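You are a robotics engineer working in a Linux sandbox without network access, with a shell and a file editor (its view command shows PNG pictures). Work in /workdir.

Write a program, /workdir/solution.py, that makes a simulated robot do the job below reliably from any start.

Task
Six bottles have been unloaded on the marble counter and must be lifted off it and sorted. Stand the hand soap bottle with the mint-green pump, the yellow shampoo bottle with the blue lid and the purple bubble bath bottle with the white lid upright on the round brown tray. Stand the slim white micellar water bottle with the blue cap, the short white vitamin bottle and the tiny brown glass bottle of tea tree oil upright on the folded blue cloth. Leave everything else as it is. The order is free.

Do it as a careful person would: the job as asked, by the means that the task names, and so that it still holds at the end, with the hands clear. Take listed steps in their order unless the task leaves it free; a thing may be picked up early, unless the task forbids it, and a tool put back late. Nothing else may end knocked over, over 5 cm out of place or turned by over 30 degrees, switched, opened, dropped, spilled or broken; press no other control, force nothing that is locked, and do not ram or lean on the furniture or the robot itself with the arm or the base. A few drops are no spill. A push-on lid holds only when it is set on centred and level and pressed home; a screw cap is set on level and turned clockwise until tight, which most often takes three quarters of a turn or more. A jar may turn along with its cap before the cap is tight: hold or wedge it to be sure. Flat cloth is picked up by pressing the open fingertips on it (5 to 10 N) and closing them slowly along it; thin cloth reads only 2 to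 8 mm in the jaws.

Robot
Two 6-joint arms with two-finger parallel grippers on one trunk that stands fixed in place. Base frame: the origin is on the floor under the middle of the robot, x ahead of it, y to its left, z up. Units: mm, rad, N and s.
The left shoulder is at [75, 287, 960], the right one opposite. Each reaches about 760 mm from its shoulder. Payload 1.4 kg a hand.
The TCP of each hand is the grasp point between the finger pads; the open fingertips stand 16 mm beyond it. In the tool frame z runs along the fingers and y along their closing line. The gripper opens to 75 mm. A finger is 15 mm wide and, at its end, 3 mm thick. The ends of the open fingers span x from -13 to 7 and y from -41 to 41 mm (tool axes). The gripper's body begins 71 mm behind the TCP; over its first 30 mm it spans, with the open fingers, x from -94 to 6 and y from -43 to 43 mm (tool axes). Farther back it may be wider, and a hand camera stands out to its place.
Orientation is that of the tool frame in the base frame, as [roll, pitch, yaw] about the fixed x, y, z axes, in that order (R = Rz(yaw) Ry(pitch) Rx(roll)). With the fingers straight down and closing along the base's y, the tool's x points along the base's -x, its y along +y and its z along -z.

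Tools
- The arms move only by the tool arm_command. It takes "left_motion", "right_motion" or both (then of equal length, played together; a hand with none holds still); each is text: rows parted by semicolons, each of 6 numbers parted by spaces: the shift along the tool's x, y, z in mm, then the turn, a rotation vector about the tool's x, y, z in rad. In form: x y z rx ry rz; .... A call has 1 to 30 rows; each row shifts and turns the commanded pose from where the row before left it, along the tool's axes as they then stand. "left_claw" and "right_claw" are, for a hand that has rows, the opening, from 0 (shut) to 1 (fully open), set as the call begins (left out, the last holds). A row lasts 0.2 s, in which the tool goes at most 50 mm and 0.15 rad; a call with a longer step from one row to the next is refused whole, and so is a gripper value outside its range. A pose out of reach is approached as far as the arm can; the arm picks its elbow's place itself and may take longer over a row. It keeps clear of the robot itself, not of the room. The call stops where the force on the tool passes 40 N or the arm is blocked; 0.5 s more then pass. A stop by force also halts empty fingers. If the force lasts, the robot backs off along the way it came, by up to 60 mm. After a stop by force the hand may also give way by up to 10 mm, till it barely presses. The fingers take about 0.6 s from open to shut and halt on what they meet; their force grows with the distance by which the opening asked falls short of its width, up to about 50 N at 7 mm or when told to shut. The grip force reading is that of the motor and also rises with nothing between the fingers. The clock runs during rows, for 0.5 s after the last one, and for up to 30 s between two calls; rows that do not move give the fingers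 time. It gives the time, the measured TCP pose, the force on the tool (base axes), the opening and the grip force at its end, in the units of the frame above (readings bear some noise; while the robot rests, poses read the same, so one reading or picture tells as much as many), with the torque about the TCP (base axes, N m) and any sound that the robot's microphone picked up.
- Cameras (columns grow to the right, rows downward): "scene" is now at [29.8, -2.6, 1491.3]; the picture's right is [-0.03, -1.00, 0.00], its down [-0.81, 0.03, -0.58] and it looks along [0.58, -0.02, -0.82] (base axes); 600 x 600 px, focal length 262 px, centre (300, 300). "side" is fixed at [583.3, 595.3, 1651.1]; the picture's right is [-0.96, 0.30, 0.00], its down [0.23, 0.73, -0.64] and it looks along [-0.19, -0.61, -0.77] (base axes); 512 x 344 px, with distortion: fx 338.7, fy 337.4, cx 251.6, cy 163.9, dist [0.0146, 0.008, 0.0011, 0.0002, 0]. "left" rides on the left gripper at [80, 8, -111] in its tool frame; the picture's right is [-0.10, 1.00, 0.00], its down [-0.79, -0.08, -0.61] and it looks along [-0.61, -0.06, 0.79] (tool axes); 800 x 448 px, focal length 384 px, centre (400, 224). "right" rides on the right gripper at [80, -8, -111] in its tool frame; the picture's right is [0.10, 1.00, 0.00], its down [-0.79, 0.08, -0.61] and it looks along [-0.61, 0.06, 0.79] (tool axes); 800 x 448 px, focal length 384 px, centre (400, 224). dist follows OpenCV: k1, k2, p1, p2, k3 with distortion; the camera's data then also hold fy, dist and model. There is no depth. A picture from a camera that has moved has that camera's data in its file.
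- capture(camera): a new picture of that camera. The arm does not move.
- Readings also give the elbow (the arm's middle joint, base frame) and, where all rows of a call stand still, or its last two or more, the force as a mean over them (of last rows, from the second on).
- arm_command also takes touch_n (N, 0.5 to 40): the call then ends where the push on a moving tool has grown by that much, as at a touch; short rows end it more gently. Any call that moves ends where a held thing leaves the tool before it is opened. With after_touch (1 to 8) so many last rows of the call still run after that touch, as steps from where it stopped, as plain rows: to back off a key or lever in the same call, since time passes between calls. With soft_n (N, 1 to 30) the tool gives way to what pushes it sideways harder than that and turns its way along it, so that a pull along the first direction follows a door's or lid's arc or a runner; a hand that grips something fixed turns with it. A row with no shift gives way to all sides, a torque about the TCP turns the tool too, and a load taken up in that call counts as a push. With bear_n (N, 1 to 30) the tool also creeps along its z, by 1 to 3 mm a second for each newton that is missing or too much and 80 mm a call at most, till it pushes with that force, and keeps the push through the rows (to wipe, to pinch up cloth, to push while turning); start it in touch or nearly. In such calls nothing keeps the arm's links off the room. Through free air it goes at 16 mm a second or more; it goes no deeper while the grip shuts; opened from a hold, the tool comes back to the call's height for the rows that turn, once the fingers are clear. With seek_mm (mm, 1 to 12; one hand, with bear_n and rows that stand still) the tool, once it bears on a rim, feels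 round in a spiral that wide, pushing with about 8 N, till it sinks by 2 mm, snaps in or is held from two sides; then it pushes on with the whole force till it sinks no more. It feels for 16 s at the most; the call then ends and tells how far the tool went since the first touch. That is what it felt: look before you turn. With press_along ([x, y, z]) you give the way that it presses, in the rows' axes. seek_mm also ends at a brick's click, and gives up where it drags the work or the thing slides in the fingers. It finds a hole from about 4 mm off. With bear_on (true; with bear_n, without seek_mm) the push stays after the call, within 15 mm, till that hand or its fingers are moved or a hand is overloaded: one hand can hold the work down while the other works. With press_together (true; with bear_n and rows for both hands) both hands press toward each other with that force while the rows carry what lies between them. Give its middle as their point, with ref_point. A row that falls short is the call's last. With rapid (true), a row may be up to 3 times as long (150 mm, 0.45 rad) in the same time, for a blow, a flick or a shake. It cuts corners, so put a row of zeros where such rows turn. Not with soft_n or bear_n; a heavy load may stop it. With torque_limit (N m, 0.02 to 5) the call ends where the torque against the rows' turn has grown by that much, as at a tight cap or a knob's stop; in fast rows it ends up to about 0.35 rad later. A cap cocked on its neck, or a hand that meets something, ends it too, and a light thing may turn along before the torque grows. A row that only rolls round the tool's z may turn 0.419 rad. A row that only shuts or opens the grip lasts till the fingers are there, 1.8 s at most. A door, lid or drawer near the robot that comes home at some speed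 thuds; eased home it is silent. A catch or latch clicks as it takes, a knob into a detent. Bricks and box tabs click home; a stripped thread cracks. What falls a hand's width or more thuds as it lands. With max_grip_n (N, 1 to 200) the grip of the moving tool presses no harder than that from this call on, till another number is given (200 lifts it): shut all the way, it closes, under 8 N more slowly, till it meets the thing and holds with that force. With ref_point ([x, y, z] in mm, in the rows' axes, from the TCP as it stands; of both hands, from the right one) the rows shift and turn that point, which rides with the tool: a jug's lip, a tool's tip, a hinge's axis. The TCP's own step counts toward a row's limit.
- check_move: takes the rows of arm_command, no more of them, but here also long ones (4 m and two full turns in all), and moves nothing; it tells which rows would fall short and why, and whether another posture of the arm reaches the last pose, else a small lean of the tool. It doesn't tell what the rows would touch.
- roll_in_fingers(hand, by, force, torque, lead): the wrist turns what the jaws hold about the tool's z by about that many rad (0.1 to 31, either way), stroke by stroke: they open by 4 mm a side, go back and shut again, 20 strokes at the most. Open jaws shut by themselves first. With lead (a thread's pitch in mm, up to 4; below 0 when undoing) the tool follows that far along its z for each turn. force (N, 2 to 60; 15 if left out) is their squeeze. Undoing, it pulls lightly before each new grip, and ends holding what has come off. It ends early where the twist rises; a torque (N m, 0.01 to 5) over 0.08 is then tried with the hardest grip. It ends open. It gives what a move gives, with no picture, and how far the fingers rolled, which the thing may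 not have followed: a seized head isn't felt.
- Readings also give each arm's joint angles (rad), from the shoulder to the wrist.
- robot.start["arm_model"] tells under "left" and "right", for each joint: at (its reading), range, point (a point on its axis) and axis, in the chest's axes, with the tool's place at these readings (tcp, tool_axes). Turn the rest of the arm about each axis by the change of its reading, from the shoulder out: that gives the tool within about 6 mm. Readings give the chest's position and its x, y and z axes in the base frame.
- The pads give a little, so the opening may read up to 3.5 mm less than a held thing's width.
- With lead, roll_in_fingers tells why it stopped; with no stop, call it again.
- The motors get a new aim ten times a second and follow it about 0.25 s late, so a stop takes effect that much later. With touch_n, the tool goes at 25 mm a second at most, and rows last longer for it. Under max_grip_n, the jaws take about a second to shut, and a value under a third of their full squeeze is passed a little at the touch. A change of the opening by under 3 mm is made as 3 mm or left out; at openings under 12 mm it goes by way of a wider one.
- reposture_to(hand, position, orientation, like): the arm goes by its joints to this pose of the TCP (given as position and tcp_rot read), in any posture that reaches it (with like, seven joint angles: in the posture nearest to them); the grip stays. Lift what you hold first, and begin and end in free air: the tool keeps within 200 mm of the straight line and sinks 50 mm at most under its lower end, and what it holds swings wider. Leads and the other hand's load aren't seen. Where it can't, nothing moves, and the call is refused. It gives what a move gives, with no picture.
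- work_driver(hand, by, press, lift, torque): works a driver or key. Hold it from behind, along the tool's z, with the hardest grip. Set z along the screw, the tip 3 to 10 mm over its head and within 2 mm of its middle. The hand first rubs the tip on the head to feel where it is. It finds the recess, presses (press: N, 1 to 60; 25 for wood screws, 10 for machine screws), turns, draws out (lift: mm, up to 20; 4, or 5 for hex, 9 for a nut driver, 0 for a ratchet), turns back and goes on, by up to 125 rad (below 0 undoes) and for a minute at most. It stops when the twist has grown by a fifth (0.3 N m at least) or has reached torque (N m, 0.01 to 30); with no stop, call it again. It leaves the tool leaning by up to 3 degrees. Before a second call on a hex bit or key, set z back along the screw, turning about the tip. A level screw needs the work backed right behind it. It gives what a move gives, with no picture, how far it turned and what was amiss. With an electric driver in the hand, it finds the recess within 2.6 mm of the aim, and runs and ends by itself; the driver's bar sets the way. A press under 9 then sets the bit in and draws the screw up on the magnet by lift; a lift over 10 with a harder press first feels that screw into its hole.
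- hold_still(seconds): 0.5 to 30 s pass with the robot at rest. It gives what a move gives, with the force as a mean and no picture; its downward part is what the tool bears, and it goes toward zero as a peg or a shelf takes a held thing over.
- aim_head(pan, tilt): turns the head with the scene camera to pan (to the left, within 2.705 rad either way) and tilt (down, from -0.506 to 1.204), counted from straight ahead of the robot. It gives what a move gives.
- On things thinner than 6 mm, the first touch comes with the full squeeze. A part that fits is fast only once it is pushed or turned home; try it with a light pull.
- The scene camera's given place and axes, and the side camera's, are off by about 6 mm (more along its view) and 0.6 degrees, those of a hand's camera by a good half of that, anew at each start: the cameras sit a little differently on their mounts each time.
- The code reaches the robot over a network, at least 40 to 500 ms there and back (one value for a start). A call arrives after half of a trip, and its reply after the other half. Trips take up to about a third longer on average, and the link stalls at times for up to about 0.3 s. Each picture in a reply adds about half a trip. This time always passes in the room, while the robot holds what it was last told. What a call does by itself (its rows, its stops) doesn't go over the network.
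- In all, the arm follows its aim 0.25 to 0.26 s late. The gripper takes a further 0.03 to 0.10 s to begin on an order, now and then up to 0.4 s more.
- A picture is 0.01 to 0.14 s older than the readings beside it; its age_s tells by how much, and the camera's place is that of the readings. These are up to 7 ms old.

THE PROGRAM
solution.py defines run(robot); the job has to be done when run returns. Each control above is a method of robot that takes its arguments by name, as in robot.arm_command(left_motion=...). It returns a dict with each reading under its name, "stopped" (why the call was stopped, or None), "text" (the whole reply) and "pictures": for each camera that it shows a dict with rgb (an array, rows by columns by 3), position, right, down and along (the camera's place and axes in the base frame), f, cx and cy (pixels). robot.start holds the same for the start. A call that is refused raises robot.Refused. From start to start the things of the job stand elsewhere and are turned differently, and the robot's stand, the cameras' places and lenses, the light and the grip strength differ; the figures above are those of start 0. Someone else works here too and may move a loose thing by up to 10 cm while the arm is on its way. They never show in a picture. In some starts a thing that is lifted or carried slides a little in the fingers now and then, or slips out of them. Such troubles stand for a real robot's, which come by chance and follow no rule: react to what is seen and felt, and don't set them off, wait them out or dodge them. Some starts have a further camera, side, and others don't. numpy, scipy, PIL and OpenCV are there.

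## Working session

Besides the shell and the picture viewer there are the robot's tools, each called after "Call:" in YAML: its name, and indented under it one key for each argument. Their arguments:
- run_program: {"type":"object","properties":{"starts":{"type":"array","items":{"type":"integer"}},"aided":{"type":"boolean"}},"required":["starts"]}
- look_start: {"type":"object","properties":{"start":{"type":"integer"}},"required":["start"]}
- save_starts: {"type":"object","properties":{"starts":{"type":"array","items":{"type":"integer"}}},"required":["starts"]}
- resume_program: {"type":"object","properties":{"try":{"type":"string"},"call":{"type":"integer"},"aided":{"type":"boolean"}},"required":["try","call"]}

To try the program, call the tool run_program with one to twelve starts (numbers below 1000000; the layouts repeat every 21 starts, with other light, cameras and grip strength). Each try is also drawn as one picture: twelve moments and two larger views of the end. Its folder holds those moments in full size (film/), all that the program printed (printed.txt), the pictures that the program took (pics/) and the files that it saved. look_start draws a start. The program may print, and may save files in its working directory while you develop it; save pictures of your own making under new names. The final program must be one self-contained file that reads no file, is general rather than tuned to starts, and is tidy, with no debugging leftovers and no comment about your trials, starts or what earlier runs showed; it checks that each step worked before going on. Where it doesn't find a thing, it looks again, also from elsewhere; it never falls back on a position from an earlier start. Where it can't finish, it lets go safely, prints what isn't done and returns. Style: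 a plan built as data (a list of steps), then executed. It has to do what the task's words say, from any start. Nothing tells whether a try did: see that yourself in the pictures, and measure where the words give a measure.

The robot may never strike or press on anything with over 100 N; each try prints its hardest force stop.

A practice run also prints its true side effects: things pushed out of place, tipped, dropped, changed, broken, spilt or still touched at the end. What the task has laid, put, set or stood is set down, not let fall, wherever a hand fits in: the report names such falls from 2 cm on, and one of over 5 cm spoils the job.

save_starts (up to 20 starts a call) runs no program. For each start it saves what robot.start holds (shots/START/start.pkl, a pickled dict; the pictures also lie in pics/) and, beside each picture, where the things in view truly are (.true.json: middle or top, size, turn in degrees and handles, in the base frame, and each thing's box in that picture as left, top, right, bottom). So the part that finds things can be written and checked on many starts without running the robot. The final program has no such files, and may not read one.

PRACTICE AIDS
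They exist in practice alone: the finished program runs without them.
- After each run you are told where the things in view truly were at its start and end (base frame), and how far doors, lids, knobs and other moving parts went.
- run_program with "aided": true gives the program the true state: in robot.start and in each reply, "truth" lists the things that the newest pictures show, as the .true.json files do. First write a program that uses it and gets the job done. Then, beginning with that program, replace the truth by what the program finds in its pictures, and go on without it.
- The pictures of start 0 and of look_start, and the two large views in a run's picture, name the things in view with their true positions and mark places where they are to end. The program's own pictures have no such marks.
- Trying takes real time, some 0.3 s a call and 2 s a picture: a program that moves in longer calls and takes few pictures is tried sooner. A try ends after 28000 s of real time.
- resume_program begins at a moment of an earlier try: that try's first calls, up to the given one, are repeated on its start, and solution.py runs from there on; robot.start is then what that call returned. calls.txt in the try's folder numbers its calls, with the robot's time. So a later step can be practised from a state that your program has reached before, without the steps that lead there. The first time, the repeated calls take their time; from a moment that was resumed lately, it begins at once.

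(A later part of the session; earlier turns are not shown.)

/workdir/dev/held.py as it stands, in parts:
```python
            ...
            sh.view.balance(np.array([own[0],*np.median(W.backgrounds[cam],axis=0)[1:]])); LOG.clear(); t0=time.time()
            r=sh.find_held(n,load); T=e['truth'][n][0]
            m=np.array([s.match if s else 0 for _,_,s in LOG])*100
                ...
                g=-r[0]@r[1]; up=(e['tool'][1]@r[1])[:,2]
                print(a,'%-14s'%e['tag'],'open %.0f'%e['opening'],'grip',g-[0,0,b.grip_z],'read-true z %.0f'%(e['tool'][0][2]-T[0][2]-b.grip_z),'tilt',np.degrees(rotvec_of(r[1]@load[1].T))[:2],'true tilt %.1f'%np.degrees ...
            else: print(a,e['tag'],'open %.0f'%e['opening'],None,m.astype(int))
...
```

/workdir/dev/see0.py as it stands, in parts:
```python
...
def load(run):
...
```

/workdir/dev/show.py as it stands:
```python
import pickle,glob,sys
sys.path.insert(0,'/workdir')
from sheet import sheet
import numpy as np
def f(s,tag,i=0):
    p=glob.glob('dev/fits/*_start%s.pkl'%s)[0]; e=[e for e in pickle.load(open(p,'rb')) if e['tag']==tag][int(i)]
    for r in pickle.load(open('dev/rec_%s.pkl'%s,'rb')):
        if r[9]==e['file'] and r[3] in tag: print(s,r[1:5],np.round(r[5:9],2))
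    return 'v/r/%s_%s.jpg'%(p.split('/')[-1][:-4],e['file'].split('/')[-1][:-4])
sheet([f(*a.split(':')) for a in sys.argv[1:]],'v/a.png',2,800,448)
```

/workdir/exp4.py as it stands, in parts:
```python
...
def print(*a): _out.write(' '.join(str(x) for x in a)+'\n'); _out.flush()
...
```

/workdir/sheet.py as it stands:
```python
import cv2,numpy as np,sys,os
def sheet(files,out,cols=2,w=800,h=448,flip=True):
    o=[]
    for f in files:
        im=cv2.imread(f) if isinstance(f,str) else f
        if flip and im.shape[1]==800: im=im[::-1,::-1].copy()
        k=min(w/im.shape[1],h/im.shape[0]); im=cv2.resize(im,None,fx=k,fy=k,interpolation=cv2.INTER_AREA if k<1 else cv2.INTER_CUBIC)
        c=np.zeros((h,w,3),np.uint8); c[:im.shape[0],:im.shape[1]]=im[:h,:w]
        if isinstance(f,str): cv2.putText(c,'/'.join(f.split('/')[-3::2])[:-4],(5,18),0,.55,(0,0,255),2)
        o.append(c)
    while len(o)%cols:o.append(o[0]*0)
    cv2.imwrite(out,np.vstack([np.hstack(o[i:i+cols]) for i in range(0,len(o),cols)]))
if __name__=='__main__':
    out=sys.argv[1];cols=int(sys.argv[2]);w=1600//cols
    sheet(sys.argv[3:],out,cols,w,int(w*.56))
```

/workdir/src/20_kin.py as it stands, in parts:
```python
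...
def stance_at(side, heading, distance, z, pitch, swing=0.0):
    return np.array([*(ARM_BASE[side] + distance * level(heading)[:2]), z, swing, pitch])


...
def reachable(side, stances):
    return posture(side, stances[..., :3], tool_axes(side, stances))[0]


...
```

```bash
cd /workdir; export OMP_NUM_THREADS=1 OPENBLAS_NUM_THREADS=1; sed -i "s/r=sh.find_held(n,load); T=e\['truth'\]\[n\]\[0\]/r=sh.find_held(n,load); T,tl=e['held_truth']/; s/np.degrees(np.arccos(T\[1\]\[2,2\]))/tl/" dev/held.py; python3 dev/held.py 9 10 7 5
```

```text
9 lift shampoo   open 44 grip [-2.9 -4.1  1.4] read-true z 2 tilt [-3.4 -0.1] true tilt 1.0 [65 48 31 25 17  8  3  0] 0.2s
9 over shampoo   open 43 grip [-0.9 -3.1  0.3] read-true z 5 tilt [ 5.7 -1.9] true tilt 2.0 [78 53 33 30 20 12  2  0] 0.2s
9 lift bubble    open 41 grip [ 0.4 -2.1 -0.9] read-true z 1 tilt [4.7 0.2] true tilt 1.0 [84 51 32 27 14  7  3  0] 0.2s
9 over bubble    open 41 grip [ 0.6 -1.8 -1.3] read-true z 1 tilt [ 6. -1.] true tilt 1.0 [87 48 30 27 15  7  4  0] 0.2s
9 lift soap      open 63 grip [0.1 1.2 3.9] read-true z 4 tilt [-1.9  0.2] true tilt 2.0 [77 72 48 40 32 20 12 13] 0.2s
9 over soap      open 63 grip [0.3 0.5 3. ] read-true z 2 tilt [2.9 0.9] true tilt 1.0 [84 75 57 44 36 21 14 13] 0.2s
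9 lift vitamin   open 51 grip [ 0.4 -0.8  1.3] read-true z 5 tilt [-3.9  0.4] true tilt 2.0 [47 41 34 33 39 39 36 36] 0.1s
9 over vitamin   open 51 grip [ 3.2 -2.5 11.2] read-true z 6 tilt [-0.6  4.7] true tilt 1.0 [47 72 55 36 42 35 38 37] 0.1s
9 lift oil       open 31 grip [-1.2 -1.8  9.2] read-true z 4 tilt [-4.1  5.6] true tilt 2.0 [40 60 37 24 16 11 10 10] 0.2s
9 over oil       open 31 grip [-1.3 -1.6  9.3] read-true z 4 tilt [-8.   5.3] true tilt 1.0 [47 69 43 27 16 11 11 12] 0.2s
9 lift micellar  open 25 grip [-3.6 -3.8 53.7] read-true z 50 tilt [-1.3 -0. ] true tilt 3.0 [32 37 34 32 27 33 56 73] 0.1s
9 lift micellar  open 44 grip [ 4.7  5.1 11.7] read-true z 7 tilt [ 1.  -2.3] true tilt 2.0 [52 61 61 45 47 40 36 29] 0.1s
9 over micellar  open 44 grip [ 3.7  5.2 13.2] read-true z 6 tilt [4.9 0.3] true tilt 2.0 [47 51 62 46 48 41 37 35] 0.1s
10 lift vitamin   open 51 grip [-0.4  0.6 -3. ] read-true z 4 tilt [-0.9  1.7] true tilt 1.0 [46 22 18 18 23 19 14  9] 0.1s
10 over vitamin   open 51 grip [-0.4  1.6 -3.1] read-true z 6 tilt [-8.6  2.1] true tilt 1.0 [66 39 32 34 37 26 27 15] 0.1s
10 lift bubble    open 38 grip [ 0.1 -0.6  8.6] read-true z 2 tilt [-5.9  3.1] true tilt 1.0 [56 91 40 18 17  7  3  0] 0.2s
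10 over bubble    open 38 grip [ 0.1 -0.7  8.8] read-true z 4 tilt [-5.8  3.9] true tilt 1.0 [58 86 38 17 16  6  4  0] 0.2s
10 lift shampoo   open 40 grip [ 0.  -0.5  8.3] read-true z 3 tilt [-3.9  4.3] true tilt 1.0 [54 82 32 15 22 10  3  0] 0.2s
10 over shampoo   open 40 grip [-0.5  0.2 17. ] read-true z 13 tilt [0.1 3.6] true tilt 1.0 [24 45 86 29 14 17  4  0] 0.2s
10 lift soap      open 63 grip [-0.5 -2.5 11.6] read-true z 3 tilt [-0.9  3.7] true tilt 1.0 [55 75 73 47 34 24 18  9] 0.2s
10 over soap      open 63 grip [-0.2 -2.5 11.4] read-true z 1 tilt [1.8 3.9] true tilt 0.0 [47 80 80 48 36 30 19 11] 0.2s
10 lift micellar  open 44 grip [-0.3 -0.4 -0.4] read-true z 6 tilt [ 9.3 -5.8] true tilt 1.0 [54 36 31 32 28 28 31 21] 0.1s
10 over micellar  open 44 grip [-0.6 -0.2 -0.3] read-true z 7 tilt [ 8.7 -5.5] true tilt 1.0 [73 51 50 50 37 41 41 31] 0.1s
10 lift oil open 31 None [37 26 25 19 15 13  9  9]
10 over oil open 31 None [41 23 19 13 12 11  6  6]
7 lift bubble    open 41 grip [ 2.5 -0.2 -0.9] read-true z 2 tilt [10.8 -7.5] true tilt 1.0 [62 32 26 20 21 12 12  8] 0.2s
7 over bubble    open 41 grip [ 0.3 -2.3 -1.3] read-true z 3 tilt [13.6 -7.4] true tilt 1.0 [56 34 28 21 16 11  7  7] 0.2s
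7 lift shampoo   open 40 grip [ 1.5  7.8 -2.2] read-true z 5 tilt [-3.1 -4.3] true tilt 3.0 [52 32 23 12  7  0  0  0] 0.2s
7 over shampoo   open 40 grip [ 0.1  7.1 -1.8] read-true z 5 tilt [-4.7 -2.4] true tilt 3.0 [59 32 19 13  7  0  0  0] 0.2s
7 lift soap      open 62 grip [ 0.7  1.1 -1.3] read-true z 4 tilt [-2.3  0.5] true tilt 3.0 [66 44 41 35 24 19 20 19] 0.3s
7 over soap      open 62 grip [ 0.7  0.9 -1.9] read-true z 2 tilt [3.2 1.9] true tilt 3.0 [68 48 43 40 25 22 19 26] 0.2s
7 lift oil       open 31 grip [-0.6 -0.4 -0.4] read-true z 3 tilt [-0.6  1. ] true tilt 1.0 [63 36 29 25 17 15 13  8] 0.2s
7 over oil       open 31 grip [-0.7 -0.9 -0.3] read-true z 4 tilt [4.3 1.7] true tilt 0.0 [73 43 31 22 15 11 12  8] 0.2s
7 lift vitamin   open 50 grip [-0.4 -0.   0.6] read-true z 3 tilt [ 3.1 -0.6] true tilt 1.0 [56 30 29 29 37 22 26 29] 0.1s
7 over vitamin   open 50 grip [-0.3  0.4  0.6] read-true z 4 tilt [-5.4  0.3] true tilt 0.0 [77 45 40 44 41 26 31 36] 0.1s
7 lift micellar  open 44 grip [1.3 3.9 8.8] read-true z 7 tilt [-3.7 -2.8] true tilt 1.0 [53 63 56 47 47 39 39 31] 0.1s
7 over micellar  open 44 grip [ 0.5 -2.4  7.6] read-true z 7 tilt [10.4 -7.9] true tilt 1.0 [61 59 47 43 43 36 34 24] 0.1s
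5 lift shampoo   open 44 grip [-0.9 -1.5 -0.8] read-true z 1 tilt [ 1.3 -4.1] true tilt 1.0 [55 54 26 25 15  9  4  0] 0.2s
5 over shampoo   open 44 grip [-1.7 -1.8 -1. ] read-true z 2 tilt [ 1.4 -1.8] true tilt 2.0 [55 51 27 22 14  9  5  0] 0.2s
5 lift bubble    open 38 grip [ 1.5  1.  -2.8] read-true z 2 tilt [-11.3  -7.9] true tilt 1.0 [53 42 21 16 11  9  3  4] 0.2s
5 over bubble    open 38 grip [-0.6  0.1 -2.3] read-true z 0 tilt [-11.7  -5.9] true tilt 1.0 [59 41 20 12 14  7  2  2] 0.2s
5 lift soap      open 64 grip [0.  2.4 1.9] read-true z 4 tilt [6.2 1.4] true tilt 1.0 [79 66 44 39 32 19 17 15] 0.2s
5 over soap      open 64 grip [0.1 2.9 2.1] read-true z 3 tilt [1.  0.7] true tilt 0.0 [87 73 50 44 33 16 15 11] 0.2s
5 lift micellar  open 44 grip [-4.6  3.1 12. ] read-true z 7 tilt [11.7  0.1] true tilt 2.0 [44 66 67 44 39 39 40 34] 0.1s
5 over micellar  open 44 grip [-2.8  2.7 12.3] read-true z 7 tilt [ 1.1 -1.8] true tilt 1.0 [53 68 55 47 43 41 39 39] 0.1s
5 lift vitamin   open 50 grip [ 0.2 -0.5  9.8] read-true z 8 tilt [ 8.8 -1.2] true tilt 3.0 [54 64 40 36 38 37 33 27] 0.1s
5 over vitamin   open 50 grip [ 0.  -1.2 10.1] read-true z 9 tilt [-3.8 -1.5] true tilt 3.0 [60 82 48 47 44 47 46 27] 0.1s
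5 lift oil       open 31 grip [-0.1 -0.7  4.9] read-true z 2 tilt [6.8 3.1] true tilt 3.0 [52 65 32 27 18 12 10  7] 0.3s
5 over oil       open 31 grip [-0.1 -0.6  4.9] read-true z 2 tilt [3.8 5.4] true tilt 2.0 [57 69 27 23 14 10  9  9] 0.3s
```

```bash
cd /workdir; python3 dev/show.py "7:lift bubble" "7:over micellar" "10:lift oil" "9:lift vitamin" "5:lift shampoo" "5:lift soap" "9:lift micellar" "10:over shampoo"
```

```text
(no output)
```

View /workdir/v/a.png

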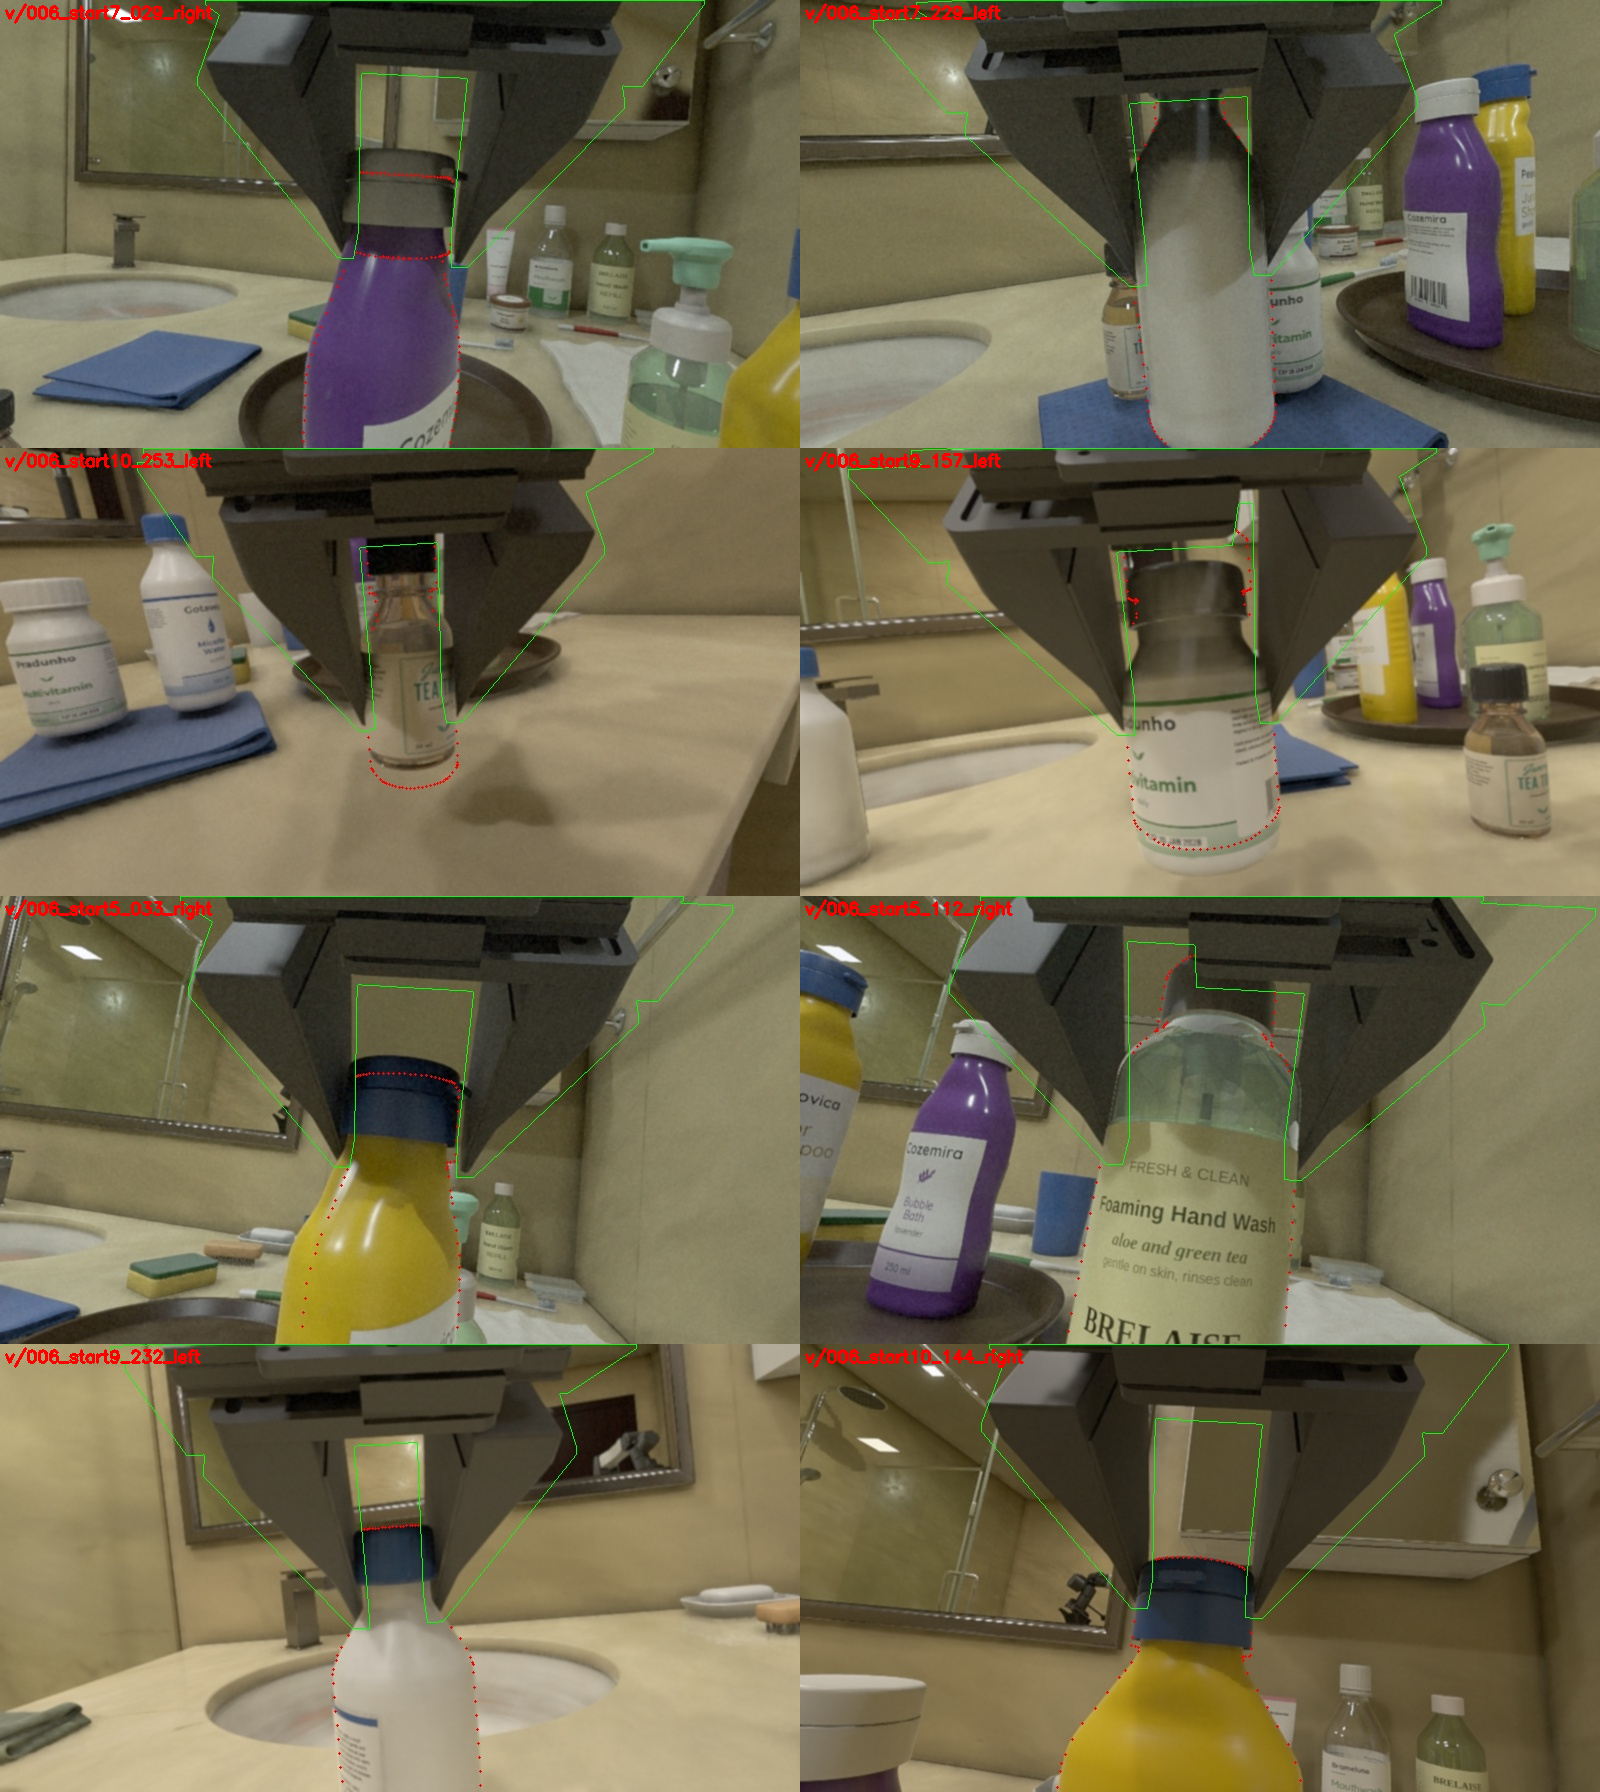

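```bash
cd /workdir; export OMP_NUM_THREADS=1; python3 - <<'E'
import glob,json
for f in sorted(glob.glob('/workdir/src/[0-2]*.py')): exec(open(f).read())
for z in (1000,1030,1050,1070,1085,1110,1140):
    print(z,[ (r,[p for p in range(-20,90,2) if reachable('left',stance_at('left',0,r,z,np.radians(p)))][::100]+[p for p in range(-20,90,2) if reachable('left',stance_at('left',0,r,z,np.radians(p)))][-1:]) for r in (200,230,260,290,330,380,430,480)])
d=json.load(open(glob.glob('shots/0/pics/*scene.true.json')[0]))
print(d.keys())
for t in d['things']:
    if t['name'] in('round tray','folded cleaning cloth'): print(t)
for k in d:
    if k!='things': print(k,d[k])
E
cat runs/006_start7/printed.txt | head -30
```

```text
1000 [(200, [-2, 66]), (230, [-2, 74]), (260, [-2, 84]), (290, [0, 86]), (330, [2, 88]), (380, [6, 88]), (430, [12, 88]), (480, [20, 88])]
1030 [(200, [6, 70]), (230, [6, 78]), (260, [6, 88]), (290, [6, 88]), (330, [8, 88]), (380, [12, 88]), (430, [18, 88]), (480, [24, 88])]
1050 [(200, [12, 72]), (230, [10, 80]), (260, [10, 88]), (290, [10, 88]), (330, [12, 88]), (380, [16, 88]), (430, [20, 88]), (480, [28, 88])]
1070 [(200, [18, 76]), (230, [16, 84]), (260, [16, 88]), (290, [16, 88]), (330, [16, 88]), (380, [20, 88]), (430, [24, 88]), (480, [32, 88])]
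1085 [(200, [22, 78]), (230, [20, 86]), (260, [18, 88]), (290, [18, 88]), (330, [20, 88]), (380, [22, 88]), (430, [26, 88]), (480, [34, 88])]
1110 [(200, [28, 82]), (230, [26, 88]), (260, [24, 88]), (290, [24, 88]), (330, [24, 88]), (380, [26, 88]), (430, [30, 88]), (480, [38, 88])]
1140 [(200, [34, 88]), (230, [32, 88]), (260, [30, 88]), (290, [30, 88]), (330, [30, 88]), (380, [32, 88]), (430, [36, 88]), (480, [44, 88])]
dict_keys(['time_s', 'things'])
{'name': 'round tray', 'top': [630.0, -140.0, 804.0], 'size': [170.0, 170.0], 'yaw': -90.0}
{'name': 'folded cleaning cloth', 'centre': [613.0, 137.0, 810.0], 'size': [161.0, 168.0, 20.0], 'yaw': -63.0, 'tilt': 0, 'foot_top_z': [799.0, 821.0], 'box': [252, 262, 285, 286]}
time_s 0.0
```

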